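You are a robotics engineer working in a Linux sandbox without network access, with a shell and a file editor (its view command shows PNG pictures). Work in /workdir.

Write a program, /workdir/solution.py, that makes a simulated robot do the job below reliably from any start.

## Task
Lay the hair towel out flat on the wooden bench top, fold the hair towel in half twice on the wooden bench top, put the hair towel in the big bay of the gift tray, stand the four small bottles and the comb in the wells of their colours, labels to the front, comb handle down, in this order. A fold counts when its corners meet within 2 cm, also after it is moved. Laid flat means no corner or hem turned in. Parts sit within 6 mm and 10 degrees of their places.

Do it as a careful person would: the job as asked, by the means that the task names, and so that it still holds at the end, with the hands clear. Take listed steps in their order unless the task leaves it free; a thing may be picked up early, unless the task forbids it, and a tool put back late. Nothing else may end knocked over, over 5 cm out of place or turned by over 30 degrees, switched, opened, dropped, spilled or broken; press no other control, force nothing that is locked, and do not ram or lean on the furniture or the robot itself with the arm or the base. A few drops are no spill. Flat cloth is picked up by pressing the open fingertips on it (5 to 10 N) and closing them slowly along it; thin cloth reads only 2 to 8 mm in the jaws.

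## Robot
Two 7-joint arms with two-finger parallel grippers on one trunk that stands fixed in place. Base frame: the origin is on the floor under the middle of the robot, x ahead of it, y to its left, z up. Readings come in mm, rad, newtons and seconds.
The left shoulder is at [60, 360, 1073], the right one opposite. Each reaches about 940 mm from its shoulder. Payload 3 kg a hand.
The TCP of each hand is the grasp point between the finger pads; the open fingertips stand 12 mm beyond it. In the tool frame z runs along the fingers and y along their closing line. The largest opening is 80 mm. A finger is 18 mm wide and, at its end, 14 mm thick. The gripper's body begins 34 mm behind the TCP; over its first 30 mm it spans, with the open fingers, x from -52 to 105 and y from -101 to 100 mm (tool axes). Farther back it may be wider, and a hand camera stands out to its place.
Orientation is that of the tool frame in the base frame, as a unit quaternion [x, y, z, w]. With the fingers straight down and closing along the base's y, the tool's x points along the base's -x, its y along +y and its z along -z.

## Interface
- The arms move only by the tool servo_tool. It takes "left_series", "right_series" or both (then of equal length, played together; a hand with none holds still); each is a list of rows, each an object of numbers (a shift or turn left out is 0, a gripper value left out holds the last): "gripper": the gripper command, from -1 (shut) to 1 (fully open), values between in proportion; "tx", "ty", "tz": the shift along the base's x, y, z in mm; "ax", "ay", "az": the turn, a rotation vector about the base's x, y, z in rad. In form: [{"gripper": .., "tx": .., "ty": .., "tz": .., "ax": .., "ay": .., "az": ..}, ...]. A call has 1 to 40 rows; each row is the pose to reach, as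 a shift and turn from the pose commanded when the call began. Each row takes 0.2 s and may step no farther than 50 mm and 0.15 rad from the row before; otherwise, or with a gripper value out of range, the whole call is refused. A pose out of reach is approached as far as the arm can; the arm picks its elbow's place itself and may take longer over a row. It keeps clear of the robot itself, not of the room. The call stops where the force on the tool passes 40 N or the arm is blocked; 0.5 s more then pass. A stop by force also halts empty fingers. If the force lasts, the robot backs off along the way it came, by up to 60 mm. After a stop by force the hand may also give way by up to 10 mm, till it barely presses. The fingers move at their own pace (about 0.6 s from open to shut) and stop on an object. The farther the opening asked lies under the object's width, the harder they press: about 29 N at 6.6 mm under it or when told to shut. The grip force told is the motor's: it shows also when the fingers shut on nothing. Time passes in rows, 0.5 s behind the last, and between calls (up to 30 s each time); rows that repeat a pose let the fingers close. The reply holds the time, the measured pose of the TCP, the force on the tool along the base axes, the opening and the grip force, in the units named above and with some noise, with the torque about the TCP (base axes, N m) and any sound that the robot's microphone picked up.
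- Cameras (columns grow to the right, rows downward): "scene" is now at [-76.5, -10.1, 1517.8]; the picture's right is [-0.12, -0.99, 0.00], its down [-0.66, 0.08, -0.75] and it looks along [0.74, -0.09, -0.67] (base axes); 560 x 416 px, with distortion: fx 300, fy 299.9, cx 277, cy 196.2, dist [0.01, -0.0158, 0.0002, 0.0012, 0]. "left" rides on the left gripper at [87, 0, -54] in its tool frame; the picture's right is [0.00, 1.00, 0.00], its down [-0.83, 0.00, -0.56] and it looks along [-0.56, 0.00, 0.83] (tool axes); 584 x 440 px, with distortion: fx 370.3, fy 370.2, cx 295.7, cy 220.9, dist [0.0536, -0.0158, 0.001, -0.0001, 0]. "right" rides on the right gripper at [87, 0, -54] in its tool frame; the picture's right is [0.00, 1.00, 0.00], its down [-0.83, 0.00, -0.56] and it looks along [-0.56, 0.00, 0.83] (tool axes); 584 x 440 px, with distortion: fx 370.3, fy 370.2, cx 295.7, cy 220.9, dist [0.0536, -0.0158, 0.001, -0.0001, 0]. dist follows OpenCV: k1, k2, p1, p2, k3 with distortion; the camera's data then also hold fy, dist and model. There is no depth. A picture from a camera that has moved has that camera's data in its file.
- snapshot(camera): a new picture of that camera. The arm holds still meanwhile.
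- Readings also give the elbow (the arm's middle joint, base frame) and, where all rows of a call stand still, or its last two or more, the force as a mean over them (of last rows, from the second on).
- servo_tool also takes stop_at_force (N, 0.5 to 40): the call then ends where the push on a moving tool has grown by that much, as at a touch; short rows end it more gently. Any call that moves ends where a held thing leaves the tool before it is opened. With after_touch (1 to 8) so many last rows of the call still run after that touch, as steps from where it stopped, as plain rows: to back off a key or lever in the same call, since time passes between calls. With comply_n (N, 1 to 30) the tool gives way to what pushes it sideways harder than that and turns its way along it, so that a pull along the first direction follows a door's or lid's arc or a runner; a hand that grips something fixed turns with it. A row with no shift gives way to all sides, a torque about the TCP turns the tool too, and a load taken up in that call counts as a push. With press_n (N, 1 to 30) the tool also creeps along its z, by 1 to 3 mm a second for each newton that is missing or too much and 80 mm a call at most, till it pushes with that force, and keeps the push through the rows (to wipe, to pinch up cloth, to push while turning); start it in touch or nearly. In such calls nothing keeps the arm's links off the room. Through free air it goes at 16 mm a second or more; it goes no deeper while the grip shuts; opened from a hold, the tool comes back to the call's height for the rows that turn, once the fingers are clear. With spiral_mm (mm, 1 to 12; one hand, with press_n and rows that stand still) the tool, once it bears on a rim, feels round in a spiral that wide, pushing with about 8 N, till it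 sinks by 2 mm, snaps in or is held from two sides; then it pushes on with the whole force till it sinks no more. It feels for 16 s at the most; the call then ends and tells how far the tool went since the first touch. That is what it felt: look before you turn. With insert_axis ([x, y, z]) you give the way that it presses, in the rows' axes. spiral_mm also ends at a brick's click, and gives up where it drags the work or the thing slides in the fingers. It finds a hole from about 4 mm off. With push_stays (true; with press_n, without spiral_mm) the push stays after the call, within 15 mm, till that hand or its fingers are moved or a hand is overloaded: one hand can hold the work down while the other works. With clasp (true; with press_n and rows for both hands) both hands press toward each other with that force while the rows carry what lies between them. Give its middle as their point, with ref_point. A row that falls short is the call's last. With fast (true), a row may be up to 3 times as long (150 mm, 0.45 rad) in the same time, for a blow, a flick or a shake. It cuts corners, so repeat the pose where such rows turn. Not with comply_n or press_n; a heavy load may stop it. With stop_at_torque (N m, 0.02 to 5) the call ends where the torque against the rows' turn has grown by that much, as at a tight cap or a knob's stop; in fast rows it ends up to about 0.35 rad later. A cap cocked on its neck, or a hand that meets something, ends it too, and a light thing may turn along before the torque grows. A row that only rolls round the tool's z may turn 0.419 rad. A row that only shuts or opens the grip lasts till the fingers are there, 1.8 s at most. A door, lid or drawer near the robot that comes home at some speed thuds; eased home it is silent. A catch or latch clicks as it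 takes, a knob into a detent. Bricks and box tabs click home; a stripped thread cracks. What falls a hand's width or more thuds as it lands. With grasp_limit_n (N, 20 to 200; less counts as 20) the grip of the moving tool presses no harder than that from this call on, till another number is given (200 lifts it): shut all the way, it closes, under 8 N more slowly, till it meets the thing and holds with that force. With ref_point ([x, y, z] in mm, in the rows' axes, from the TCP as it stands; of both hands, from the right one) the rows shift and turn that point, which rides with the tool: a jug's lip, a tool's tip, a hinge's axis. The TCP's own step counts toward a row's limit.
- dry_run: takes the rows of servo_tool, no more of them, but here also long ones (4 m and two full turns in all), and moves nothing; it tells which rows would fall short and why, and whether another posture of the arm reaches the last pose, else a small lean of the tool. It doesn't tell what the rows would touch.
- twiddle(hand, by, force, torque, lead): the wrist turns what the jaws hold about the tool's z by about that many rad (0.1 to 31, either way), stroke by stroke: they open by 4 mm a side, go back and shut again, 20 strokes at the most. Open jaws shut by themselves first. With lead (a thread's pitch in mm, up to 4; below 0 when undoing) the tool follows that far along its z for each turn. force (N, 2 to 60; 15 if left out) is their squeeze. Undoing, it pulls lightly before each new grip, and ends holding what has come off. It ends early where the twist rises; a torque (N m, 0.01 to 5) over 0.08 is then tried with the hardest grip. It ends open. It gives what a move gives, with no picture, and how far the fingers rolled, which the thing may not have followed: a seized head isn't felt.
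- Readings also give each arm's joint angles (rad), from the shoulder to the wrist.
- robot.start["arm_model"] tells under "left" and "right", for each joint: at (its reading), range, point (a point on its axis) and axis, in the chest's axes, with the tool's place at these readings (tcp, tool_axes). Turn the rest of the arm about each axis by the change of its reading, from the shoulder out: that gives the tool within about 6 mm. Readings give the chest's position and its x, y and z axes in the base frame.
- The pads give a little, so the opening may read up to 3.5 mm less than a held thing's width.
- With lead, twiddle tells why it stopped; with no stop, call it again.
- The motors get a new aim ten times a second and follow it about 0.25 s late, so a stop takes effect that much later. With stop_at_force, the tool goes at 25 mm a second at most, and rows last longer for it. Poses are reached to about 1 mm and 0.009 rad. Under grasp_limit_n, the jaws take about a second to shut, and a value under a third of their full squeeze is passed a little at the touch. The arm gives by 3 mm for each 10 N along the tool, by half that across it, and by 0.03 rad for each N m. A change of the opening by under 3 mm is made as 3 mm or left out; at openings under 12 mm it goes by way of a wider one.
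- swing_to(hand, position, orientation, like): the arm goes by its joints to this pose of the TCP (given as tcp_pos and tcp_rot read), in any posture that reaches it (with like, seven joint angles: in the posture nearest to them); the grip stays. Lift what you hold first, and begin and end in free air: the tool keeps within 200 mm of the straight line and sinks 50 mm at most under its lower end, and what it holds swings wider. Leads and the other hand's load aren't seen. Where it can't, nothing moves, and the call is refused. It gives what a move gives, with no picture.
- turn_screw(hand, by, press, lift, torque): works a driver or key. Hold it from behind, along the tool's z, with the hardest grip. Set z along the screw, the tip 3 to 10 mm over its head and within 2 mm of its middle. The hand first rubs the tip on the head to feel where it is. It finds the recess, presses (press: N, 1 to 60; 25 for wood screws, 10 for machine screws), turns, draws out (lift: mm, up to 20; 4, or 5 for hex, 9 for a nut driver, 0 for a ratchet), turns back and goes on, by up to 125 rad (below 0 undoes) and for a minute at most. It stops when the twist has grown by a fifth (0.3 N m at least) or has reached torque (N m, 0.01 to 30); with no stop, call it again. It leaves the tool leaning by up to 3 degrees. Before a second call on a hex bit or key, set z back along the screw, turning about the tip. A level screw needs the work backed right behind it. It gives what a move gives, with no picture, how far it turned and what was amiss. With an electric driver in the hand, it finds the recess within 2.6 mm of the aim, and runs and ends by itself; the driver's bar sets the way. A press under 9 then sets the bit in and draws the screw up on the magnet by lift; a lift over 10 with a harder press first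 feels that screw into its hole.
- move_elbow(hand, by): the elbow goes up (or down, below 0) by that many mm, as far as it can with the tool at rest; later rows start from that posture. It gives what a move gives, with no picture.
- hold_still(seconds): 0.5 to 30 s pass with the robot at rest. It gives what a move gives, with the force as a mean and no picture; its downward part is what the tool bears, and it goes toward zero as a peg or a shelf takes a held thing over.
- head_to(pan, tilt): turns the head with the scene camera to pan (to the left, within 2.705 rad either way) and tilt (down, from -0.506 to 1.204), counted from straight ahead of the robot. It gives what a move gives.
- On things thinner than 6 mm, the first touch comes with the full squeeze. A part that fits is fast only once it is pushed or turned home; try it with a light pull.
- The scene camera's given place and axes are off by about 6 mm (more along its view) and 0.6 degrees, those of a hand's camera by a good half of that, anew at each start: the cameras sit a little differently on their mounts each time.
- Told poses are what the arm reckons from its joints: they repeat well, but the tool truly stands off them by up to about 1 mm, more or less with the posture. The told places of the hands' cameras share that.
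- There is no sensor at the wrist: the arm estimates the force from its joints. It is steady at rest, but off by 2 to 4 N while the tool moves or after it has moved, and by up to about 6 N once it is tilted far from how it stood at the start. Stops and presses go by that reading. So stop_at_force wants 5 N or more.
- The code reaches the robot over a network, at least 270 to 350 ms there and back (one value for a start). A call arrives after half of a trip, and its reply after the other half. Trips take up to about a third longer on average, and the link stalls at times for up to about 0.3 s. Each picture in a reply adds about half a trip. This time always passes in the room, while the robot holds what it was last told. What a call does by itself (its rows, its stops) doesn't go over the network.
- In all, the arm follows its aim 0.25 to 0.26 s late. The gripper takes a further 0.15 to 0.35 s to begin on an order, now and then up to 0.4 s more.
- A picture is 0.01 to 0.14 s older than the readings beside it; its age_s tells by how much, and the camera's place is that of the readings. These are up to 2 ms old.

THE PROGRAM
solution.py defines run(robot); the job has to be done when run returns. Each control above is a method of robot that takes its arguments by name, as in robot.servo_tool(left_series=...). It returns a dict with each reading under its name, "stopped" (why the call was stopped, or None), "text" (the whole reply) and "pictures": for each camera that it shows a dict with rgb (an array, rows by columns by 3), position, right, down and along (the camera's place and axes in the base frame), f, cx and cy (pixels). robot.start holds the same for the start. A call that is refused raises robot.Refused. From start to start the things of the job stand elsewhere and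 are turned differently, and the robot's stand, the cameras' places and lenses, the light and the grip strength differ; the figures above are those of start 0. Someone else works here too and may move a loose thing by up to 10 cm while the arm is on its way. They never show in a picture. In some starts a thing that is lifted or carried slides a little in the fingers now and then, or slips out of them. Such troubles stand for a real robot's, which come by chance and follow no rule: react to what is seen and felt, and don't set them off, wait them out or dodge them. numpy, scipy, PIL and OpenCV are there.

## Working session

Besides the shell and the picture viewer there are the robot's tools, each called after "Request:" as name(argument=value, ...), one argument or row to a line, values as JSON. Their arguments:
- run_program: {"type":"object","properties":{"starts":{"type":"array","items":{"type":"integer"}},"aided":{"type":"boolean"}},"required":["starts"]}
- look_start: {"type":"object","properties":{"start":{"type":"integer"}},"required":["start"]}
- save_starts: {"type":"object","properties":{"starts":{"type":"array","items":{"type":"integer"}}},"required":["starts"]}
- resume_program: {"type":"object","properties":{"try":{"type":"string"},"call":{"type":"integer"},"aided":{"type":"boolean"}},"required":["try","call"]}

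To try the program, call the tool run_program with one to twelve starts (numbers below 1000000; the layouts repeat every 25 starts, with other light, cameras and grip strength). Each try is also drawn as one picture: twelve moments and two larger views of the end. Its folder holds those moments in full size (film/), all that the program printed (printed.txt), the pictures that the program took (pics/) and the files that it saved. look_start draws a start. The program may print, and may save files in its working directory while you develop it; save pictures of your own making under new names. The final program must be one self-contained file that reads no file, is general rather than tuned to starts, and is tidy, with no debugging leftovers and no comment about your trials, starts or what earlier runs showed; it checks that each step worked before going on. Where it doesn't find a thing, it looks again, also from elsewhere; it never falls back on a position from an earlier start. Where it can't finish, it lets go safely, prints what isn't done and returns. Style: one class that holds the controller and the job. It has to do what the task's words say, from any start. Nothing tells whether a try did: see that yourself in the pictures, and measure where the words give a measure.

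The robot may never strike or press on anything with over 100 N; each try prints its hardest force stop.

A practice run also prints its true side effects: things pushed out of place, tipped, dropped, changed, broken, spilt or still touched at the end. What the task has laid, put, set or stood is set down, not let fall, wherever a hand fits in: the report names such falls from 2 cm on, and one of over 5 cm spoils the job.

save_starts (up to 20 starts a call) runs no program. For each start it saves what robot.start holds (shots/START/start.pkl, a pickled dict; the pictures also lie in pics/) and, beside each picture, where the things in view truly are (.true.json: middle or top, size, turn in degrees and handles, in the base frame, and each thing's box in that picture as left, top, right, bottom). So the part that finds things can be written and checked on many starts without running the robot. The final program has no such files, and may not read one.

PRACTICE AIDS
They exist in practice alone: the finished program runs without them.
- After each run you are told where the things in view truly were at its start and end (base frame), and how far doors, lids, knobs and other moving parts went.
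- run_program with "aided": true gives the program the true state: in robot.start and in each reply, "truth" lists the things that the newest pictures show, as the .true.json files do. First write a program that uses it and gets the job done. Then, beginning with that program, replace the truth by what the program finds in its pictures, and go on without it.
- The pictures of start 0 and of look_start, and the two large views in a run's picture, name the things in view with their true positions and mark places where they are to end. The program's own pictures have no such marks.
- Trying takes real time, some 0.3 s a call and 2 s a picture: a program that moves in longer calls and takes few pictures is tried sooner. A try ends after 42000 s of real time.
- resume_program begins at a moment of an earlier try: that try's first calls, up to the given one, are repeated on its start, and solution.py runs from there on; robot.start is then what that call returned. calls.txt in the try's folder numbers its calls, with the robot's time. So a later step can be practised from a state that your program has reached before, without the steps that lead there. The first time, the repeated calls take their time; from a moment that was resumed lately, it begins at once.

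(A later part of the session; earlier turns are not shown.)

```bash
cd /workdir; wc -l src/*.py dev/*.py; cat src/a_head.py
```

```text
  256 src/a_head.py
  136 src/c_ctrl.py
  207 src/d_towel.py
   55 dev/base0.py
  104 dev/base1.py
   12 dev/cam.py
   10 dev/common.py
   53 dev/exp1.py
   19 dev/exp10.py
   20 dev/exp2.py
   47 dev/exp3.py
   32 dev/exp4.py
   28 dev/exp5.py
   32 dev/exp6.py
   28 dev/exp7.py
   18 dev/exp8.py
   16 dev/exp9.py
   46 dev/hook.py
    3 dev/log.py
   15 dev/mont.py
    9 dev/r1.py
   13 dev/t.py
   62 dev/vis.py
 1221 total
"""Fold a hair towel into a gift tray and stand four bottles and a comb in the tray's wells.

Lengths are in mm and angles in degrees, in the robot's base frame. A tool orientation is a
yaw about the vertical and a tilt: the horizontal direction in which the fingers lean, scaled
by the angle of the lean.
"""
from collections import namedtuple
from itertools import combinations

import cv2
import numpy as np
from scipy.ndimage import gaussian_filter1d, map_coordinates, maximum_filter1d
from scipy.optimize import least_squares, minimize
from scipy.spatial.transform import Rotation

# Robot
HANDS = ('left', 'right')
SIDE = {'left': 1, 'right': -1}
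SHOULDER = {'left': np.array([60., 360., 1073.]), 'right': np.array([60., -360., 1073.])}
MID_YAW = {'left': -60., 'right': 60.}      # middle of the wrist's range of turn
FINGERS_DOWN = np.diag([-1., 1., -1.])
CAMERA_AT = np.array([87., 0., -54.])       # hand camera in the tool frame
CAMERA_ALONG = np.array([-0.5615, 0., 0.8275])
UPRIGHT = np.zeros(2)

# Bench and towel
BENCH = 780.                                # height of the top
FRONT = 525.                                # x of its front edge
WOOD = (0.04, -0.15)                        # its colour, as colours() gives it in neutral light
LONG, SHORT = 418., 290.
INSET = 35.                                 # a corner is pinched this far from its tip

Aim = namedtuple('Aim', 'at yaw tilt gap', defaults=(None, None, None))
Corner = namedtuple('Corner', 'tip into angle flaw')


# ---------------------------------------------------------------- geometry

def vec(*values):
    return np.array(values, float)


def norm(v):
    return float(np.linalg.norm(v))


def unit(v):
    return np.asarray(v, float) / norm(v)


def heading(v):
    return float(np.degrees(np.arctan2(v[1], v[0])))


def direction(angle):
    return vec(np.cos(np.radians(angle)), np.sin(np.radians(angle)))


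def wrap(angle, middle=0., period=360.):
    return (angle - middle + period / 2) % period - period / 2 + middle


def cross(a, b):
    return a[..., 0] * b[..., 1] - a[..., 1] * b[..., 0]


def turn(axis, angle):
    return Rotation.from_rotvec(unit(axis) * np.radians(angle)).as_matrix()


def tool_axes(yaw, tilt):
    lean = Rotation.from_rotvec(np.radians([tilt[1], -tilt[0], 0.])).as_matrix()
    return lean @ turn((0, 0, 1), yaw) @ FINGERS_DOWN


def yaw_and_tilt(hand, axes):
    fingers = axes[:, 2]
    tilt = fingers[:2] / max(norm(fingers[:2]), 1e-9) * np.degrees(np.arctan2(norm(fingers[:2]), -fingers[2]))
    yaw = heading((tool_axes(0., tilt).T @ axes)[:, 1][[1, 0]])
    return wrap(yaw, MID_YAW[hand]), tilt


def in_reach(hand, at, axes, limit=700.):
    """Whether the wrist behind this tool pose lies within the arm's length of the shoulder."""
    wrist = at - 207. * axes[:, 2] - SHOULDER[hand]
    depth = wrist @ axes[:, 2]
    return np.hypot(norm(wrist - depth * axes[:, 2]) - 88., depth) < limit


def least_tilt(hand, at, yaw, along=None, most=45):
    """The smallest lean (away from the shoulder, or along a line) that reaches; None if none does."""
    outward = unit((at - SHOULDER[hand])[:2])
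    if along is not None:
        outward = along * np.sign(along @ outward)
    for angle in range(most + 1):
        if in_reach(hand, at, tool_axes(yaw, angle * outward)):
            return angle * outward
    return None


# ---------------------------------------------------------------- pictures

def project(picture, points):
    """Pixel coordinates of points in space."""
    axes = np.array([picture['right'], picture['down'], picture['along']])
    local = (np.asarray(points, float) - picture['position']) @ axes.T
    depth = np.maximum(local[..., 2], 1e-3)
    x, y = local[..., 0] / depth, local[..., 1] / depth
    k1, k2, p1, p2, k3 = picture['dist']
    r2 = np.minimum(x * x + y * y, 2.5)
    radial = 1 + r2 * (k1 + r2 * (k2 + r2 * k3))
    u = x * radial + 2 * p1 * x * y + p2 * (r2 + 2 * x * x)
    v = y * radial + p1 * (r2 + 2 * y * y) + 2 * p2 * x * y
    return np.stack([picture['f'] * u + picture['cx'], picture['fy'] * v + picture['cy']], -1)


def at_height(xy, z):
    xy = np.asarray(xy, float)
    return np.concatenate([xy, np.full(xy.shape[:-1] + (1,), z)], -1)


def sample(picture, image, points, outside=0.):
    """Values of a one-channel image where the points in space appear."""
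    uv = project(picture, points)
    return map_coordinates(image, [uv[..., 1], uv[..., 0]], order=1, cval=outside)


def colours(picture, blur=0.8):
    """Log ratios of red and of blue to green, which shadows leave alone, and log brightness."""
    log = np.log(cv2.GaussianBlur(picture['rgb'].astype(np.float32), (0, 0), blur) + 3)
    cast = picture.get('cast', (0., 0.))
    return log[..., 0] - log[..., 1] - cast[0], log[..., 2] - log[..., 1] - cast[1], log[..., 1]


def pinkness(picture):
    red, blue, _ = colours(picture)
    return np.minimum.reduce([red + 0.65 * blue - 0.15, red - 0.11, blue + 0.12, 0.75 * red + 0.14 - blue])


def towel_outline(picture, low, high, z=BENCH + 3):
    """Outline of the largest pink patch in a window of the bench: anticlockwise, a point per mm."""
    grid = np.stack(np.meshgrid(np.arange(low[0], high[0]), np.arange(low[1], high[1]), indexing='ij'), -1)
    mask = (sample(picture, pinkness(picture), at_height(grid, z), -1.) > 0).astype(np.uint8)
    mask = cv2.morphologyEx(mask, cv2.MORPH_CLOSE, np.ones((3, 3), np.uint8))
    contours = cv2.findContours(mask, cv2.RETR_EXTERNAL, cv2.CHAIN_APPROX_NONE)[0]
    if not contours or max(map(cv2.contourArea, contours)) < 1200:
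        return None
    ring = gaussian_filter1d(max(contours, key=cv2.contourArea)[:, 0, ::-1] + np.asarray(low, float), 1., 0, mode='wrap')
    ring = np.vstack([ring, ring[:1]])
    run = np.r_[0, np.cumsum(np.linalg.norm(np.diff(ring, axis=0), axis=1))]
    ring = np.stack([np.interp(np.arange(run[-1]), run, ring[:, k]) for k in (0, 1)], 1)
    if area(ring) < 0:
        ring = ring[::-1]
    # Seen at a slant, the thickness of the cloth widens its outline.
    along = np.roll(ring, -4, 0) - np.roll(ring, 4, 0)
    inward = np.stack([-along[:, 1], along[:, 0]], 1) / np.maximum(np.linalg.norm(along, axis=1), 1e-6)[:, None]
    slant = np.abs(((ring - picture['position'][:2]) * inward).sum(1)) / (picture['position'][2] - z)
    return ring + inward * np.minimum(2.5 * slant, 4.)[:, None]


def area(ring):
    return float(cross(ring, np.roll(ring, -1, 0)).sum() / 2)


def towel_corners(picture, ring):
    """The points of an outline; the lower its flaw, the more a point is like a free, flat corner."""
    before, after = ring - np.roll(ring, 14, 0), np.roll(ring, -14, 0) - ring
    bend = np.degrees(np.arctan2(cross(before, after), (before * after).sum(1)))
    brightness = colours(picture, 1.3)[2]
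    patch = np.array([(s, t) for s in range(7, 48, 3) for t in range(7, 48, 3) if s + t < 62], float)
    found = []
    for i in np.flatnonzero((bend > 40) & (bend == maximum_filter1d(bend, 25, mode='wrap'))):
        middles, sides, crooked = [], [], 0.
        for sense in (-1, 1):
            edge = ring[(i + sense * np.arange(6, 42)) % len(ring)]
            middle = edge.mean(0)
            side = np.linalg.svd(edge - middle, full_matrices=False)[2][0]
            middles.append(middle)
            sides.append(side * np.sign(side @ (middle - ring[i])))
            crooked = max(crooked, np.abs(cross(edge - middle, side)).max())
        angle = np.degrees(np.arccos(np.clip(sides[0] @ sides[1], -1, 1)))
        if angle > 140:
            continue
        into = unit(sides[0] + sides[1])
        near = ring[(i + np.arange(-12, 13)) % len(ring)]
        tip = near[np.argmin(near @ into)]
        blunt = 12.
        if angle > 60:
            meet = middles[0] + sides[0] * cross(middles[1] - middles[0], sides[1]) / cross(sides[0], sides[1])
            blunt = norm(meet - tip)
            tip = meet if blunt < 8 else tip
        rough = sample(picture, brightness, at_height(tip + patch @ np.array(sides), BENCH + 5)).std()
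        flaw = ((angle - 88) / 12) ** 2 + (crooked / 2.5) ** 2 + (blunt / 4) ** 2 + (rough / 0.06) ** 2
        found.append(Corner(tip, into, angle, flaw))
    return sorted(found, key=lambda corner: corner.flaw)


def hem_clarity(picture, start, end):
    """How plainly an edge of the cloth, on the bench or on other cloth, runs from start to end."""
    brightness = colours(picture, 0.7)[2]
    along = unit(end - start)
    strip = (np.linspace(start, end, 100)[14:-14, None]
             + np.arange(-24, 25)[None, :, None] * vec(-along[1], along[0]))
    shade = gaussian_filter1d(sample(picture, brightness, at_height(strip, BENCH + 7)), 1.5, 0)
    pink = sample(picture, pinkness(picture), at_height(strip, BENCH + 7), -1.) > 0
    line = np.minimum(shade[:, :-16], shade[:, 16:]) - shade[:, 8:-8]
    clarity = np.where(pink[:, :-16] != pink[:, 16:], 0.2, line * pink[:, 8:-8]).max(1)
    return float(np.percentile(clarity, 15))


def point_towards(ring, away, near=None):
    """Where an outline reaches farthest in a direction, as a corner to pinch."""
    reach = ring @ away
    if near is not None:
        reach = np.where(np.linalg.norm(ring - near, axis=1) < 45, reach, -np.inf)
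    i = int(np.argmax(reach))
    around = ring[(i + np.arange(-30, 31)) % len(ring)]
    i += int(np.flatnonzero(around @ away > ring[i] @ away - 8).mean()) - 30
    tip, before, after = ring[np.array([i, i - 60, i + 60]) % len(ring)]
    angle = abs(wrap(heading(before - tip) - heading(after - tip)))
    into = unit(unit(before - tip) + unit(after - tip)) if angle < 140 else -away
    return Corner(tip, into, angle, np.inf)


def mount_error(picture, tcp, axes, gap):
    """Shift (along its own axes) and roll of a hand camera that put the finger pads where they show."""
    log = np.log(cv2.GaussianBlur(picture['rgb'].astype(np.float32).sum(2), (0, 0), 0.7) + 30)
    across, down = cv2.Sobel(log, -1, 1, 0) / 8, cv2.Sobel(log, -1, 0, 1) / 8
    marks, seen = [], []
    for side in (-1, 1):
        pad = tcp + np.array([[9, side * (gap / 2 + 5), 12], [-8, side * gap / 2, 9]]) @ axes.T
        (u_end, v_end), (u_face, v_face) = np.round(project(picture, pad))
        end = cv2.getRectSubPix(cv2.blur(np.clip(-down, -.3, .3), (27, 1)), (101, 101), (u_end, v_end))
        face = cv2.getRectSubPix(cv2.blur(np.clip(-side * across, -.3, .3), (1, 17)), (101, 101), (u_face, v_face))
        fit = (np.minimum(end, face) + 0.3 * (end + face))[4:-4, 4:-4]
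        row, column = np.add(np.unravel_index(np.argmax(fit), fit.shape), 4)
        if min(end[row, column], face[row, column]) < 0.035:
            return None
        steps = np.arange(-3, 4)
        marks.append(pad)
        seen += [v_end + row - 50 + np.average(steps, weights=np.maximum(end[row + steps, column], 0) ** 2),
                 u_face + column - 50 + np.average(steps, weights=np.maximum(face[row, column + steps], 0) ** 2)]

    def misfit(error):
        pixels = project(remounted(picture, error), np.array(marks))
        return np.stack([pixels[:, 0, 1], pixels[:, 1, 0]], 1).ravel() - seen

    error = least_squares(misfit, np.zeros(4)).x
    return error if norm(error[:3]) < 16 and abs(error[3]) < 1.5 else None


def remounted(picture, error):
    roll = turn(picture['along'], error[3])
    shift = error[:3] @ np.array([picture['right'], picture['down'], picture['along']])
    return {**picture, 'position': picture['position'] + shift,
            'right': roll @ picture['right'], 'down': roll @ picture['down']}
```

```bash
cd /workdir; cat src/c_ctrl.py src/d_towel.py
```

```text
class Setback(Exception):
    """A step did not go as planned; the caller looks again and starts it anew."""


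class GiftPacker:
    """Drives the two arms and does the job."""

    def __init__(self, robot):
        self.robot = robot
        self.state = dict(robot.start)
        self.mount = {hand: np.zeros(4) for hand in HANDS}
        self.cast = {}
        self.cloth = {}         # hand -> direction of the cloth that it holds, counted from its yaw
        self.lane = None        # y where the free part of the bench begins, left of the tray

    # ------------------------------------------------------------ controller

    def call(self, control, **arguments):
        try:
            reply = getattr(self.robot, control)(**arguments)
        except self.robot.Refused as refusal:
            raise Setback(f'{control} was refused: {refusal}')
        self.state.update(reply)
        return reply

    def tcp(self, hand):
        return np.array(self.state[f'{hand}_tcp_pos'], float)

    def axes(self, hand):
        return Rotation.from_quat(self.state[f'{hand}_tcp_rot']).as_matrix()

    def yaw(self, hand):
        return yaw_and_tilt(hand, self.axes(hand))[0]

    def tilt(self, hand):
        return yaw_and_tilt(hand, self.axes(hand))[1]

    def gap(self, hand):
        return self.state[f'{hand}_width']

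    def move(self, ways, step=45., swing=8., rest=0, **options):
        """Takes each hand of `ways` through its aims, together, by `step` mm and `swing` degrees a row.

        An aim without yaw or gap keeps it; one without tilt leans only as far as the reach needs.
        Returns why the motion was cut short, or None.
        """
        ways = {hand: [way] if isinstance(way, Aim) else way for hand, way in ways.items()}
        last = {hand: np.r_[self.tcp(hand), self.yaw(hand), self.tilt(hand)] for hand in ways}
        rows = []
        for aims in zip(*ways.values()):
            goals, count = {}, 1
            for hand, aim in zip(ways, aims):
                yaw = last[hand][3] if aim.yaw is None else aim.yaw
                tilt = least_tilt(hand, aim.at, yaw) if aim.tilt is None else aim.tilt
                if tilt is None:
                    raise Setback(f'the {hand} hand cannot reach {np.round(aim.at)}')
                goals[hand] = np.r_[aim.at, yaw, tilt]
                change = goals[hand] - last[hand]
                turning = np.hypot(change[3], norm(change[4:])) * (1 + norm(tilt) / 200)
                count = max(count, int(np.ceil(max(norm(change[:3]) / step, turning / swing))))
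            for k in range(1, count + 1):
                rows.append({hand: (last[hand] + (goals[hand] - last[hand]) * k / count, aim.gap)
                             for hand, aim in zip(ways, aims)})
            last = goals
        return self.play(rows + rows[-1:] * rest, **options)

    def play(self, rows, **options):
        """Sends rows of absolute poses, in as many calls as they need."""
        base = {hand: (self.tcp(hand), self.axes(hand)) for hand in rows[0]}
        while rows:
            series = {hand: [] for hand in base}
            for row in rows[:40]:
                poses = {hand: (pose[:3], tool_axes(pose[3], pose[4:])) for hand, (pose, _) in row.items()}
                turns = {hand: Rotation.from_matrix(poses[hand][1] @ base[hand][1].T).as_rotvec() for hand in row}
                if max(map(norm, turns.values())) > 2.8:
                    break
                for hand, (_, gap) in row.items():
                    values = np.r_[poses[hand][0] - base[hand][0], turns[hand]]
                    entry = dict(zip(('tx', 'ty', 'tz', 'ax', 'ay', 'az'), values.tolist()))
                    series[hand].append(entry if gap is None else {**entry, 'gripper': gap / 40. - 1})
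                reached, rows = poses, rows[1:]
            base = reached
            stopped = self.call('servo_tool', **{f'{hand}_series': s for hand, s in series.items()}, **options)['stopped']
            if stopped:
                return stopped
        return None

    def go(self, ways, **options):
        """Like move, where nothing should get in the way."""
        stopped = self.move(ways, **options)
        if stopped:
            raise Setback(stopped)

    def shifted(self, hand, shift, gap=None):
        return Aim(self.tcp(hand) + shift, None, None if shift[2] > 20 else self.tilt(hand), gap)

    def picture(self, camera):
        picture = self.call('snapshot', camera=camera)['pictures'][camera]
        picture = {key: np.asarray(value) for key, value in picture.items()}
        picture['cast'] = self.cast.get(camera, (0., 0.))
        return remounted(picture, self.mount[camera]) if camera in HANDS else picture

    @staticmethod
    def viewpoint(target, distance, yaw, dip=0.):
        """The aim from which the hand camera looks at a target; a dip of 34 looks straight down."""
        tilt = -dip * direction(yaw)
        axes = tool_axes(yaw, tilt)
        return Aim(target - axes @ (CAMERA_ALONG * distance + CAMERA_AT), yaw, tilt, 80.)

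    def park(self, *hands):
        self.go({hand: [Aim(vec(*self.tcp(hand)[:2], max(self.tcp(hand)[2], 1000.)), gap=80.),
                        Aim(vec(400., SIDE[hand] * 520., 1120.), 0., UPRIGHT)] for hand in hands})

    def calibrate(self, hand):
        """Finds how the hand camera sits and tints, with its fingers and the bare wood in view."""
        for x, y, z in ((600., 130., 960.), (650., 180., 930.), (560., 100., 930.)):
            y = self.lane + (y if hand == 'right' else 560. - y)
            self.go({hand: Aim(vec(x, y, z), 0., UPRIGHT, 80.)}, rest=1)
            picture = self.picture(hand)
            error = mount_error(picture, self.tcp(hand), self.axes(hand), self.gap(hand))
            if error is not None:
                self.mount[hand] = error
                self.cast[hand] = self.colour_cast(picture)
                return
        print(f'The {hand} camera could not be checked against its fingers; using it as told.')

    def colour_cast(self, picture):
        red, blue, _ = colours({**picture, 'cast': (0., 0.)}, 2.)
        grid = at_height(np.mgrid[FRONT + 15:900:6, self.lane + 20:self.lane + 560:6].reshape(2, -1).T, BENCH)
        red, blue = sample(picture, red, grid, np.nan), sample(picture, blue, grid, np.nan)
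        sums = red + blue
        low, high = np.nanpercentile(sums, (10, 35))
        wood = (sums >= low) & (sums <= high)
        return np.median(red[wood]) - WOOD[0], np.median(blue[wood]) - WOOD[1]

    # ------------------------------------------------------------ seeing and holding the towel

    def survey(self, hand):
        """A picture of the free part of the bench and the towel's outline in it."""
        for x, y, distance in ((690., 290., 500.), (680., 150., 560.), (680., 400., 560.)):
            yaw = 0. if hand == 'left' else 35.
            self.go({hand: [self.shifted(hand, vec(0, 0, max(0., 950. - self.tcp(hand)[2]))),
                            self.viewpoint(vec(x, self.lane + y, BENCH), distance, yaw, 5.)]}, rest=1)
            picture = self.picture(hand)
            ring = towel_outline(picture, (FRONT - 90, self.lane - 260), (990, self.lane + 720))
            if ring is not None:
                return picture, ring
        raise Setback('the towel is not to be seen')

    def close_up(self, hand, corner):
        """The corner as the hand that hovers over it sees it."""
        picture = self.picture(hand)
        ring = towel_outline(picture, corner.tip - 110, corner.tip + 110)
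        if ring is not None:
            for seen in towel_corners(picture, ring):
                if norm(seen.tip - corner.tip) < 18 and seen.into @ corner.into > 0.85 and seen.flaw < 12:
                    return seen
            seen = point_towards(ring, -corner.into, corner.tip)
            if norm(seen.tip - corner.tip) < 22 and seen.into @ corner.into > 0.5:
                return seen
        raise Setback('the corner is not where it was')

    @staticmethod
    def pinch_aim(hand, corner):
        """Fingers on either side of a corner's middle line, both tips level; None if out of reach."""
        at = vec(*(corner.tip + INSET * corner.into), BENCH + 24)
        yaw = wrap(heading(corner.into), MID_YAW[hand])
        if abs(yaw - MID_YAW[hand]) > 125:
            yaw = wrap(yaw, MID_YAW[hand], 180.)
        tilt = least_tilt(hand, at, yaw, corner.into, 14)
        return None if tilt is None or at[0] < FRONT + 12 else Aim(at, yaw, tilt, 52.)

    def pinch(self, drifts, gap, press=7.):
        """Presses the open fingertips on the cloth and shuts them, each hand drifting as they shut."""
        gaps = [gap] * 5 + list(np.linspace(gap, 14., int((gap - 14) / 7) + 1)[1:]) + [0.] * 4
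        series = {f'{hand}_series': [{'gripper': g / 40. - 1, 'tx': drift[0] * (gap - g) / 2, 'ty': drift[1] * (gap - g) / 2}
                                     for g in gaps] for hand, drift in drifts.items()}
        self.call('servo_tool', **series, press_n=press, grasp_limit_n=60.)

    def pinch_corners(self, corners):
        aims = {hand: self.pinch_aim(hand, corner) for hand, corner in corners.items()}
        if None in aims.values():
            raise Setback('the corner is out of reach')
        self.go({hand: Aim(aim.at + (0, 0, 85), aim.yaw, None, 80.) for hand, aim in aims.items()}, rest=1)
        corners = {hand: self.close_up(hand, corner) for hand, corner in corners.items()}
        for hand, corner in corners.items():
            aim = self.pinch_aim(hand, corner) or aims[hand]
            aims[hand] = aim._replace(yaw=wrap(aim.yaw, aims[hand].yaw, 180.))
        self.go({hand: [aim._replace(at=aim.at + (0, 0, 40)), aim] for hand, aim in aims.items()})
        self.pinch({hand: UPRIGHT for hand in aims}, 52.)
        self.cloth.update({hand: wrap(heading(corner.into) - aims[hand].yaw) for hand, corner in corners.items()})
        self.go({hand: self.shifted(hand, vec(*(12 * corner.into), 45)) for hand, corner in corners.items()}, step=25.)
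        self.check_hold(*corners)

    def check_hold(self, *hands):
        for hand in hands:
            if self.gap(hand) < 1.2:
                raise Setback(f'the {hand} hand has no cloth')

    def trailing(self, hand, angle):
        """The yaw at which the held cloth leaves the fingers in a given direction."""
        yaw = wrap(angle - self.cloth[hand], MID_YAW[hand])
        return float(np.clip(yaw, MID_YAW[hand] - 135, MID_YAW[hand] + 135))

    def let_go(self, *hands):
        """Opens the fingers and lifts them off, away from the cloth."""
        away = {hand: -12 * direction(self.yaw(hand) + self.cloth.pop(hand)) for hand in hands}
        self.go({hand: [self.shifted(hand, vec(0, 0, 0), 40.)] * 5 + [self.shifted(hand, vec(*away[hand], 90))]
                 for hand in hands})

    def put_down(self):
        """After a setback: lays whatever cloth is still held on the free part of the bench."""
        for hand in [hand for hand in self.cloth if self.gap(hand) < 1.2]:
            del self.cloth[hand]
        if len(self.cloth) == 2:
            self.go({hand: [Aim(vec(x, self.lane + 290 + SIDE[hand] * 130, z)) for x, z in ((600., 1100.), (760., 830.))]
                     for hand in HANDS}, step=30.)
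        elif self.cloth:
            hand, = self.cloth
            self.park(*set(HANDS) - {hand})
            self.drag_out(hand)
        if self.cloth:
            self.let_go(*self.cloth)
        self.park(*HANDS)

    # ------------------------------------------------------------ laying the towel out

    def drag_out(self, hand):
        """Hangs the towel from one hand and draws it out along the bench, its lowest point last."""
        def place(x, along, z):
            return vec(x, self.lane + 310 + SIDE[hand] * along, z)

        yaw = self.trailing(hand, -SIDE[hand] * 90.)
        here = self.tcp(hand)
        self.go({hand: [Aim(vec(*(here + place(640, -100, 0))[:2] / 2, 1120.)), Aim(place(610, -240, 1300), yaw)]},
                step=35., rest=3)
        self.go({hand: [Aim(place(*p)) for p in ((615, -210, 1268), (630, -100, 1215), (655, 50, 1090),
                                                 (680, 190, 940), (690, 270, 860))]}, step=30.)
        self.check_hold(hand)

    def drape(self, middle, span, slant, end):
        """Stretches the towel between the hands, hangs it before the bench and draws it up over the edge."""
        def pair(x, half, z):
            return {hand: Aim(vec(x, middle + SIDE[hand] * half, z), self.trailing(hand, -SIDE[hand] * slant))
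                    for hand in HANDS}

        half = min(span, norm((self.tcp('left') - self.tcp('right'))[:2]) + 20) / 2 - 25
        self.go(pair(600., half, 1110.), step=35.)
        self.move(pair(600., span / 2 + 15, 1110.), step=10., stop_at_force=5.)
        self.check_hold(*HANDS)
        half = (self.tcp('left')[1] - self.tcp('right')[1]) / 2 - 8
        self.go(pair(470., half, 1090.), step=30., rest=3)
        way = [pair(x, half, z) for x, z in ((470., 960.), (560., 920.), (end - 90, 850.), (end, 812.))]
        self.go({hand: [aims[hand] for aims in way] for hand in HANDS}, step=30.)
        self.check_hold(*HANDS)

    def flat_corners(self, picture, ring):
        """The corners (near and far, for each hand) if the towel lies flat with its length across."""
        corners = [corner for corner in towel_corners(picture, ring) if corner.flaw < 14][:4]
        if len(corners) < 4 or area(ring) < 0.93 * LONG * SHORT:
            return None
        corners.sort(key=lambda corner: corner.tip[1])
        named = dict(zip(HANDS, (sorted(corners[k:k + 2], key=lambda corner: corner.tip[0]) for k in (2, 0))))
        sides = [norm(named[hand][0].tip - named[hand][1].tip) - SHORT for hand in HANDS]
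        sides += [norm(named['left'][k].tip - named['right'][k].tip) - LONG for k in (0, 1)]
        return named if max(map(abs, sides)) < 22 else None

    def long_hem(self, picture, corners, held=None):
        """The two ends of a long hem that lies on top and that the hands can pinch, or None."""
        hems = []
        for ends in combinations(corners + ([held] if held else []), 2):
            right, left = sorted(ends, key=lambda corner: corner.tip[1])
            hem = left.tip - right.tip
            square = [end for end in ends if end.flaw < 8 and 0.45 < abs(end.into @ unit(hem)) < 0.9]
            if (square and abs(norm(hem) - LONG) < 30 and hem[1] > 260
                    and left.into @ hem < 0 < right.into @ hem
                    and self.pinch_aim('left', left) and (right is held or self.pinch_aim('right', right))
                    and hem_clarity(picture, right.tip, left.tip) > 0.04):
                hems.append((right is not held, min(left.flaw, 20) + min(right.flaw, 20), len(hems), left, right))
        return dict(zip(HANDS, min(hems)[3:])) if hems else None

    def lay_by_hem(self, ends):
        self.pinch_corners(ends)
        self.drape(self.towel_right() + LONG / 2, LONG - 1.4 * INSET, 135., FRONT + SHORT + 10)
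        self.let_go(*HANDS)

    def towel_right(self):
        """y of the flat towel's right edge: clear of the tray, and in reach of the left hand."""
        return max(self.lane + 40., -80.)

    def open_by_diagonal(self, corner):
        """From one corner, finds the opposite one and lays the towel doubled between the two."""
        self.pinch_corners({'left': corner})
        for _ in range(2):
            self.drag_out('left')
            picture, ring = self.survey('right')
            held = self.tcp('left')[:2]
            free = ring[np.argmax(np.linalg.norm(ring - held, axis=1))]
            opposite = point_towards(ring, unit(free - held))
            if norm(opposite.tip - held) > 425:
                break
        else:
            self.let_go('left')
            self.park('right')
            return
        self.pinch_corners({'right': opposite})
        self.drape(self.lane + 290., np.hypot(LONG, SHORT) - 2 * INSET, 90., 800.)
        self.let_go('left')
        picture, ring = self.survey('left')
        into = direction(self.yaw('right') + self.cloth['right'])
        held = Corner(self.tcp('right')[:2] - INSET * into, into, 0., np.inf)
        corners = [corner for corner in towel_corners(picture, ring) if norm(corner.tip - held.tip) > 150]
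        ends = self.long_hem(picture, corners, held)
        if ends and ends['right'] is held:
            self.lay_by_hem({'left': ends['left']})
        else:
            self.let_go('right')

    def lay_flat(self):
        """Works on the towel until it lies flat; returns its corners."""
        for attempt in range(4):
            try:
                self.park('right')
                picture, ring = self.survey('left')
                flat = self.flat_corners(picture, ring)
                if flat:
                    return flat
                corners = towel_corners(picture, ring)
                ends = self.long_hem(picture, corners)
                if ends:
                    self.lay_by_hem(ends)
                    continue
                corners += [point_towards(ring, direction(angle)) for angle in (135., 90., 180., -90.)]
                corners = [corner for corner in corners if self.pinch_aim('left', corner)]
                if not corners:
                    raise Setback('no corner of the towel is in reach')
                self.open_by_diagonal(min(corners, key=lambda corner: min(corner.flaw, 30) + corner.tip[0] / 40))
            except Setback as setback:
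                print(f'Laying the towel out: {setback}.')
                self.put_down()
        raise Setback('the towel could not be laid flat')
```

```bash
cd /workdir; cat dev/hook.py dev/r1.py dev/mk.sh dev/last.sh dev/mont.py dev/cam.py; ls runs; ls runs/023_start0 runs/023_start0/pics
```

```text
import time as _time, sys as _sys
_LOG=open('log.txt','w')
def print(*a):
    _LOG.write(' '.join(str(x) for x in a)+'\n'); _LOG.flush()
np.set_printoptions(precision=1,suppress=True)
def _f(x):
    if isinstance(x,Corner): return '<%d,%d %d a%d f%.1f>'%(*x.tip,heading(x.into),x.angle,x.flaw)
    if isinstance(x,dict): return '{'+' '.join('%s:%s'%(str(k)[:5],_f(v)) for k,v in x.items() if k not in('rgb',))+'}' if 'rgb' not in x else 'pic'
    if isinstance(x,np.ndarray): return str(np.round(x,1).tolist()) if x.size<7 else 'arr'
    if isinstance(x,(list,tuple)): return '['+' '.join(_f(v) for v in x)+']'
    if isinstance(x,(float,np.floating)): return '%.2f'%x
    return str(x)
class Dev(GiftPacker):
    n=0; seen={}
    def call(s,control,**a):
        r=GiftPacker.call(s,control,**a); s.n+=1
        for t in r.get('truth',[]): s.seen[t['name']]=t
        if r.get('stopped'): print('   #%d stopped'%s.n,r['stopped'][:110])
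        for l in r['text'].split('\n'):
            if 'out of reach' in l or 'sound' in l.lower() or 'thud' in l: print('   #%d'%s.n,l[:170])
        return r
    def tw(s):
        t=s.seen.get('hair towel')
        if not t: return ''
        c=np.array(t['own_corners']); m=max(norm(p[:2]-q[:2]) for p in c for q in c)
        return '%s %.2f'%(c.astype(int).tolist(),t['lies_open'])+(' MAX %.1f'%m if m<80 else '')
def _wrap(name):
    f=getattr(GiftPacker,name)
    def g(s,*a,**k):
        r=None
        try:
            r=f(s,*a,**k); return r
        except Setback as e:
            r='!! '+str(e)[:60]; raise
        finally:
            print('#%d t%.0f %s %s -> %s | w %.1f %.1f |'%(s.n,s.state['t'],name,_f(a),_f(r),s.gap('left'),s.gap('right')),s.tw() if name in TW else '')
    setattr(Dev,name,g)
TW='survey pinch_corners drag_out drape let_go fold_once fold_twice slide_packet clamp_packet lay_packet'.split()
for _n in TW+'close_up long_hem flat_corners'.split():
    if hasattr(GiftPacker,_n): _wrap(_n)
def _which(robot):
    import pickle,glob
    for f in glob.glob('/workdir/shots/*/start.pkl'):
        d=pickle.load(open(f,'rb'))
        if d['left_tcp_pos']==list(robot.start['left_tcp_pos']): return int(f.split('/')[-2])
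def run(robot):
    j=Dev(robot)
    for t in robot.start['truth']: j.seen[t['name']]=t
    j.lane=j.seen['wooden bench top']['top'][1]+15
    print('lane',j.lane)
    j.park('left'); j.calibrate('right'); j.park('right'); j.calibrate('left')
    print(_f(j.mount),_f(j.cast))
    try: j.lay_flat()
    except Setback as e: print('FAILED',e)
cd /workdir; cat src/[a-y]_*.py dev/hook.py "$@" > solution.py; python3 -m py_compile solution.py
cd /workdir; d=$(ls -d runs/* | tail -1); echo $d; grep -v "^mv" $d/log.txt | cut -c1-${1:-150}; grep "^mv.*\[(" $d/log.txt | head -5; cat $d/printed.txt | tail -5
python3 dev/mont.py /tmp/a.png ${2:-4} ${3:-0.7} $(ls $d/pics/*.png | grep -v "/000_" | tail -n +${4:-1})
import sys,cv2,numpy as np
def mont(files,out,cols=3,scale=1.0):
    ims=[]
    for f in files:
        im=cv2.imread(f) if isinstance(f,str) else f
        if scale!=1: im=cv2.resize(im,None,fx=scale,fy=scale,interpolation=cv2.INTER_CUBIC if scale>1 else cv2.INTER_AREA)
        if isinstance(f,str): cv2.putText(im,'/'.join(f.split('/')[-3:]),(4,14),0,0.45,(0,255,255),1)
        ims.append(im)
    H=max(i.shape[0] for i in ims); W=max(i.shape[1] for i in ims)
    rows=(len(ims)+cols-1)//cols
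    M=np.zeros((H*rows,W*cols,3),np.uint8)
    for k,im in enumerate(ims): M[k//cols*H:k//cols*H+im.shape[0],k%cols*W:k%cols*W+im.shape[1]]=im
    cv2.imwrite(out,M)
if __name__=='__main__':
    mont(sys.argv[4:],sys.argv[1],int(sys.argv[2]),float(sys.argv[3]))
import json,numpy as np,cv2,glob,os
def load(f):
    p=json.load(open(f[:-4]+'.json')); p={k:(np.array(v) if isinstance(v,list) else v) for k,v in p.items()}
    p['rgb']=cv2.imread(f)[:,:,::-1].copy(); return p
def proj(p,X):
    R=np.array([p['right'],p['down'],p['along']]); c=(np.asarray(X,float)-p['position'])@R.T
    z=np.maximum(c[...,2],1e-3); x=c[...,0]/z; y=c[...,1]/z; k1,k2,p1,p2,k3=p['dist']; r2=np.minimum(x*x+y*y,2.5); f=1+k1*r2+k2*r2*r2+k3*r2**3
    return np.stack([p['f']*(x*f+2*p1*x*y+p2*(r2+2*x*x))+p['cx'],p['fy']*(y*f+p1*(r2+2*y*y)+2*p2*x*y)+p['cy']],-1)
def ortho(p,x0,x1,y0,y1,z=785,res=1.0):
    xs=np.arange(x1,x0,-res); ys=np.arange(y1,y0,-res)
    X,Y=np.meshgrid(xs,ys,indexing='ij'); uv=proj(p,np.stack([X,Y,np.full_like(X,z)],-1)).astype(np.float32)
    return cv2.remap(p['rgb'],uv[...,0],uv[...,1],cv2.INTER_LINEAR)
002_start1
004_start1
005_start1
006_start1
007_start1
008_start0
008_start1
008_start13
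008_start3
009_start0
009_start1
009_start13
009_start3
009_start5
009_start6
010_start0
010_start1
010_start13
010_start3
010_start5
010_start6
011_start13
012_start13
013_start13
014_start13
015_start13
016_start13
017_start13
018_start13
019_start13
020_start13
021_start13
022_start13
023_start0
023_start1
023_start2
023_start6
runs/023_start0:
calls.txt
film
film.png
log.txt
pics
printed.txt
solution.py

runs/023_start0/pics:
000_left.json
000_left.png
000_right.json
000_right.png
000_scene.json
000_scene.png
004_right.json
004_right.png
008_left.json
008_left.png
011_left.json
011_left.png
014_left.json
014_left.png
024_right.json
024_right.png
029_right.json
029_right.png
040_left.json
040_left.png
043_left.json
043_left.png
053_right.json
053_right.png
056_right.json
056_right.png
069_left.json
069_left.png
072_left.json
072_left.png
086_left.json
086_left.png
088_left.json
088_left.png
098_right.json
098_right.png
100_right.json
100_right.png
112_left.json
112_left.png
117_left.json
117_left.png
119_left.json
119_left.png
120_right.json
120_right.png
```

```bash
cd /workdir; cut -c1-230 runs/023_start0/log.txt; python3 dev/mont.py /tmp/a.png 4 0.7 $(ls runs/023_start0/pics/*.png | grep -v "/00[0-8]_")
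```

```text
lane -235.0
{left:[0.3, 0.5, 0.7, -0.0] right:[-3.2, -0.5, -4.1, 0.6]} {right:[-0.00 0.01] left:[0.00 -0.00]}
#9 t20 survey [left] -> [pic arr] | w 80.1 80.1 | [[811, -5, 783], [679, -41, 783], [643, 95, 783], [702, -101, 783]] 0.21
#9 t20 flat_corners [pic arr] -> None | w 80.1 80.1 | 
#9 t20 long_hem [pic [<843,-27 -175 a82 f1.3> <639,90 -87 a99 f2.4> <678,60 -150 a135 f18.2> <674,-93 45 a135 f26.9>]] -> None | w 80.1 80.1 | 
#11 t24 close_up [left <639,90 -87 a99 f2.4>] -> <645,95 -97 a79 f6.1> | w 80.1 80.1 | 
#14 t37 pinch_corners [{left:<639,90 -87 a99 f2.4>}] -> None | w 7.3 80.1 | [[811, -5, 783], [679, -41, 783], [641, 85, 824], [703, -104, 783]] 0.19
#16 t48 drag_out [left] -> None | w 6.7 80.1 | [[724, -55, 783], [549, 177, 783], [682, 376, 859], [580, 97, 783]] 0.45
#18 t51 survey [right] -> [pic arr] | w 6.7 80.1 | [[724, -55, 783], [549, 177, 783], [682, 377, 858], [580, 97, 783]] 0.45
   #19 left hand out of reach, approached as far as the arm can: row 15 (row 15: the arm would meet the other arm; short by 21.0 mm and 0.017 rad)
   #20 left hand out of reach, approached as far as the arm can: row 1 (row 1: the arm would meet the other arm; short by 27.0 mm and 0.017 rad)
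#20 t58 drag_out [left] -> None | w 6.4 80.1 | [[671, -11, 783], [576, -66, 951], [641, 64, 1183], [658, -69, 869]] 0.11
#22 t60 survey [right] -> [pic arr] | w 6.4 80.1 | [[671, -11, 783], [560, -53, 953], [641, 64, 1183], [591, -61, 871]] 0.12
#22 t60 pinch_corners [{right:<986,340 -114 a48 finf>}] -> !! the corner is out of reach | w 6.4 80.1 | [[671, -11, 783], [560, -53, 953], [641, 64, 1183], [591, -61, 871]] 0.12
Laying the towel out: the corner is out of reach.
#25 t74 drag_out [left] -> None | w 6.2 80.1 | [[720, -100, 798], [632, 249, 784], [682, 377, 850], [577, 98, 784]] 0.36
#26 t77 let_go [left] -> None | w 40.3 80.1 | [[720, -100, 797], [633, 249, 784], [669, 382, 783], [577, 98, 784]] 0.39
#30 t86 survey [left] -> [pic arr] | w 80.1 80.1 | [[720, -100, 797], [633, 249, 784], [669, 382, 783], [577, 98, 784]] 0.39
#30 t86 flat_corners [pic arr] -> None | w 80.1 80.1 | 
#30 t86 long_hem [pic [<574,96 -1 a80 f1.4> <727,-108 130 a74 f2.9> <671,382 -71 a86 f4.2> <632,243 -27 a97 f7.3> <650,335 -2 a135 f17.3>]] -> None | w 80.1 80.1 | 
#32 t89 close_up [left <574,96 -1 a80 f1.4>] -> <574,97 -2 a82 f2.4> | w 80.1 80.1 | 
#35 t97 pinch_corners [{left:<574,96 -1 a80 f1.4>}] -> None | w 4.5 80.1 | [[701, -98, 802], [633, 249, 784], [668, 381, 783], [592, 100, 837]] 0.36
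#37 t109 drag_out [left] -> None | w 3.9 80.1 | [[682, 188, 783], [715, -114, 796], [594, 82, 785], [696, 374, 858]] 0.43
#39 t112 survey [right] -> [pic arr] | w 3.9 80.1 | [[682, 188, 783], [715, -114, 796], [594, 82, 785], [696, 374, 858]] 0.43
#41 t116 close_up [right <723,-121 98 a51 finf>] -> <718,-113 95 a47 finf> | w 3.9 80.1 | 
#44 t124 pinch_corners [{right:<723,-121 98 a51 finf>}] -> None | w 3.9 4.2 | [[682, 188, 783], [707, -98, 837], [594, 82, 784], [696, 374, 858]] 0.41
#48 t138 drape [55.00 438.75 90.00 800.00] -> None | w 3.9 4.2 | [[598, 129, 786], [791, -203, 814], [599, -30, 788], [807, 311, 810]] 0.54
#49 t141 let_go [left] -> None | w 40.0 4.2 | [[598, 128, 787], [791, -203, 814], [600, -31, 788], [823, 303, 797]] 0.55
#51 t145 survey [left] -> [pic arr] | w 80.1 4.2 | [[598, 128, 787], [791, -203, 814], [600, -31, 788], [823, 303, 797]] 0.55
#51 t145 long_hem [pic [<598,125 -6 a95 f0.7> <598,-33 11 a94 f0.9> <835,303 -127 a44 f22.8>] <799,-207 89 a0 finf>] -> {left:<598,125 -6 a95 f0.7> right:<799,-207 89 a0 finf>} | w 80.1 4.2 | 
#53 t148 close_up [left <598,125 -6 a95 f0.7>] -> <597,126 -5 a95 f0.8> | w 80.1 4.2 | 
#56 t156 pinch_corners [{left:<598,125 -6 a95 f0.7>}] -> None | w 4.5 4.2 | [[611, 126, 845], [791, -203, 814], [601, -32, 788], [808, 302, 795]] 0.52
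   #58 stopped stopped in row 2 (right hand): the force on the tool changed by as much as was asked; the commanded pose now l
#60 t169 drape [129.00 369.00 135.00 825.00] -> None | w 4.5 3.9 | [[850, 302, 820], [839, -47, 816], [602, -89, 788], [586, 323, 784]] 0.74
#61 t172 let_go [left right] -> None | w 39.5 39.8 | [[851, 304, 807], [881, -59, 785], [597, -89, 789], [585, 323, 784]] 0.86
#64 t182 survey [left] -> [pic arr] | w 79.5 79.8 | [[851, 304, 807], [881, -59, 785], [597, -89, 789], [585, 323, 784]] 0.86
#64 t182 flat_corners [pic arr] -> None | w 79.5 79.8 | 
#64 t182 long_hem [pic [<585,319 -52 a92 f0.4> <879,-63 135 a89 f0.5> <596,-90 55 a95 f0.6> <872,311 -143 a14 f49.4>]] -> None | w 79.5 79.8 | 
#66 t186 close_up [left <585,319 -52 a92 f0.4>] -> <585,322 -53 a89 f0.3> | w 79.5 79.8 | 
#69 t198 pinch_corners [{left:<585,319 -52 a92 f0.4>}] -> None | w 3.6 79.8 | [[835, 315, 809], [881, -59, 785], [585, -78, 788], [596, 311, 836]] 0.83
#71 t210 drag_out [left] -> None | w 3.1 79.8 | [[664, 238, 783], [607, -111, 789], [652, 109, 783], [690, 372, 864]] 0.64
#73 t214 survey [right] -> [pic arr] | w 3.1 79.8 | [[664, 238, 783], [607, -111, 789], [652, 109, 783], [690, 373, 865]] 0.64
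#75 t217 close_up [right <601,-115 85 a90 finf>] -> <606,-114 87 a90 f0.5> | w 3.1 79.8 | 
#78 t224 pinch_corners [{right:<601,-115 85 a90 finf>}] -> None | w 3.1 4.2 | [[664, 238, 783], [608, -93, 841], [652, 109, 783], [690, 373, 864]] 0.60
#82 t237 drape [55.00 438.75 90.00 800.00] -> None | w 3.1 4.2 | [[594, 139, 785], [799, -196, 817], [592, -20, 787], [802, 310, 816]] 0.54
#83 t240 let_go [left] -> None | w 40.3 4.2 | [[594, 138, 787], [799, -196, 817], [592, -20, 787], [820, 312, 800]] 0.55
#85 t244 survey [left] -> [pic arr] | w 80.1 4.2 | [[594, 138, 787], [799, -196, 817], [592, -20, 787], [820, 312, 800]] 0.55
#85 t244 long_hem [pic [<593,137 -10 a93 f0.7> <591,-23 8 a93 f1.0> <831,314 -125 a38 f28.5>] <799,-206 89 a0 finf>] -> {left:<831,314 -125 a38 f28.5> right:<591,-23 8 a93 f1.0>} | w 80.1 4.2 | 
#86 t247 let_go [right] -> None | w 80.1 40.3 | [[594, 138, 787], [820, -192, 801], [592, -20, 787], [820, 312, 800]] 0.56
#89 t253 survey [left] -> [pic arr] | w 80.1 80.1 | [[594, 138, 787], [820, -192, 801], [592, -20, 787], [820, 312, 800]] 0.56
#89 t253 flat_corners [pic arr] -> None | w 80.1 80.1 | 
#89 t253 long_hem [pic [<593,138 -10 a93 f0.6> <591,-23 9 a92 f0.6> <832,-201 126 a44 f23.1> <831,315 -124 a38 f27.7>]] -> {left:<831,315 -124 a38 f27.7> right:<591,-23 9 a92 f0.6>} | w 80.1 80.1 | 
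#91 t258 close_up [left <831,315 -124 a38 f27.7>] -> <817,304 -120 a54 finf> | w 80.1 80.1 | 
#92 t258 close_up [right <591,-23 9 a92 f0.6>] -> <587,-24 8 a91 f0.6> | w 80.1 80.1 | 
#95 t273 pinch_corners [{left:<831,315 -124 a38 f27.7> right:<591,-23 9 a92 f0.6>}] -> None | w 4.8 4.8 | [[596, 141, 787], [805, -194, 798], [606, -10, 840], [796, 301, 844]] 0.51
   #97 stopped stopped in row 5 (right hand): the force on the tool changed by as much as was asked; the commanded pose now l
#99 t287 drape [129.00 369.00 135.00 825.00] -> None | w 4.8 4.5 | [[590, 322, 785], [624, -91, 783], [845, -59, 820], [826, 325, 824]] 0.74
#100 t290 let_go [left right] -> None | w 39.8 39.5 | [[586, 320, 789], [624, -91, 783], [841, -61, 788], [872, 327, 783]] 0.87
FAILED the towel could not be laid flat
```

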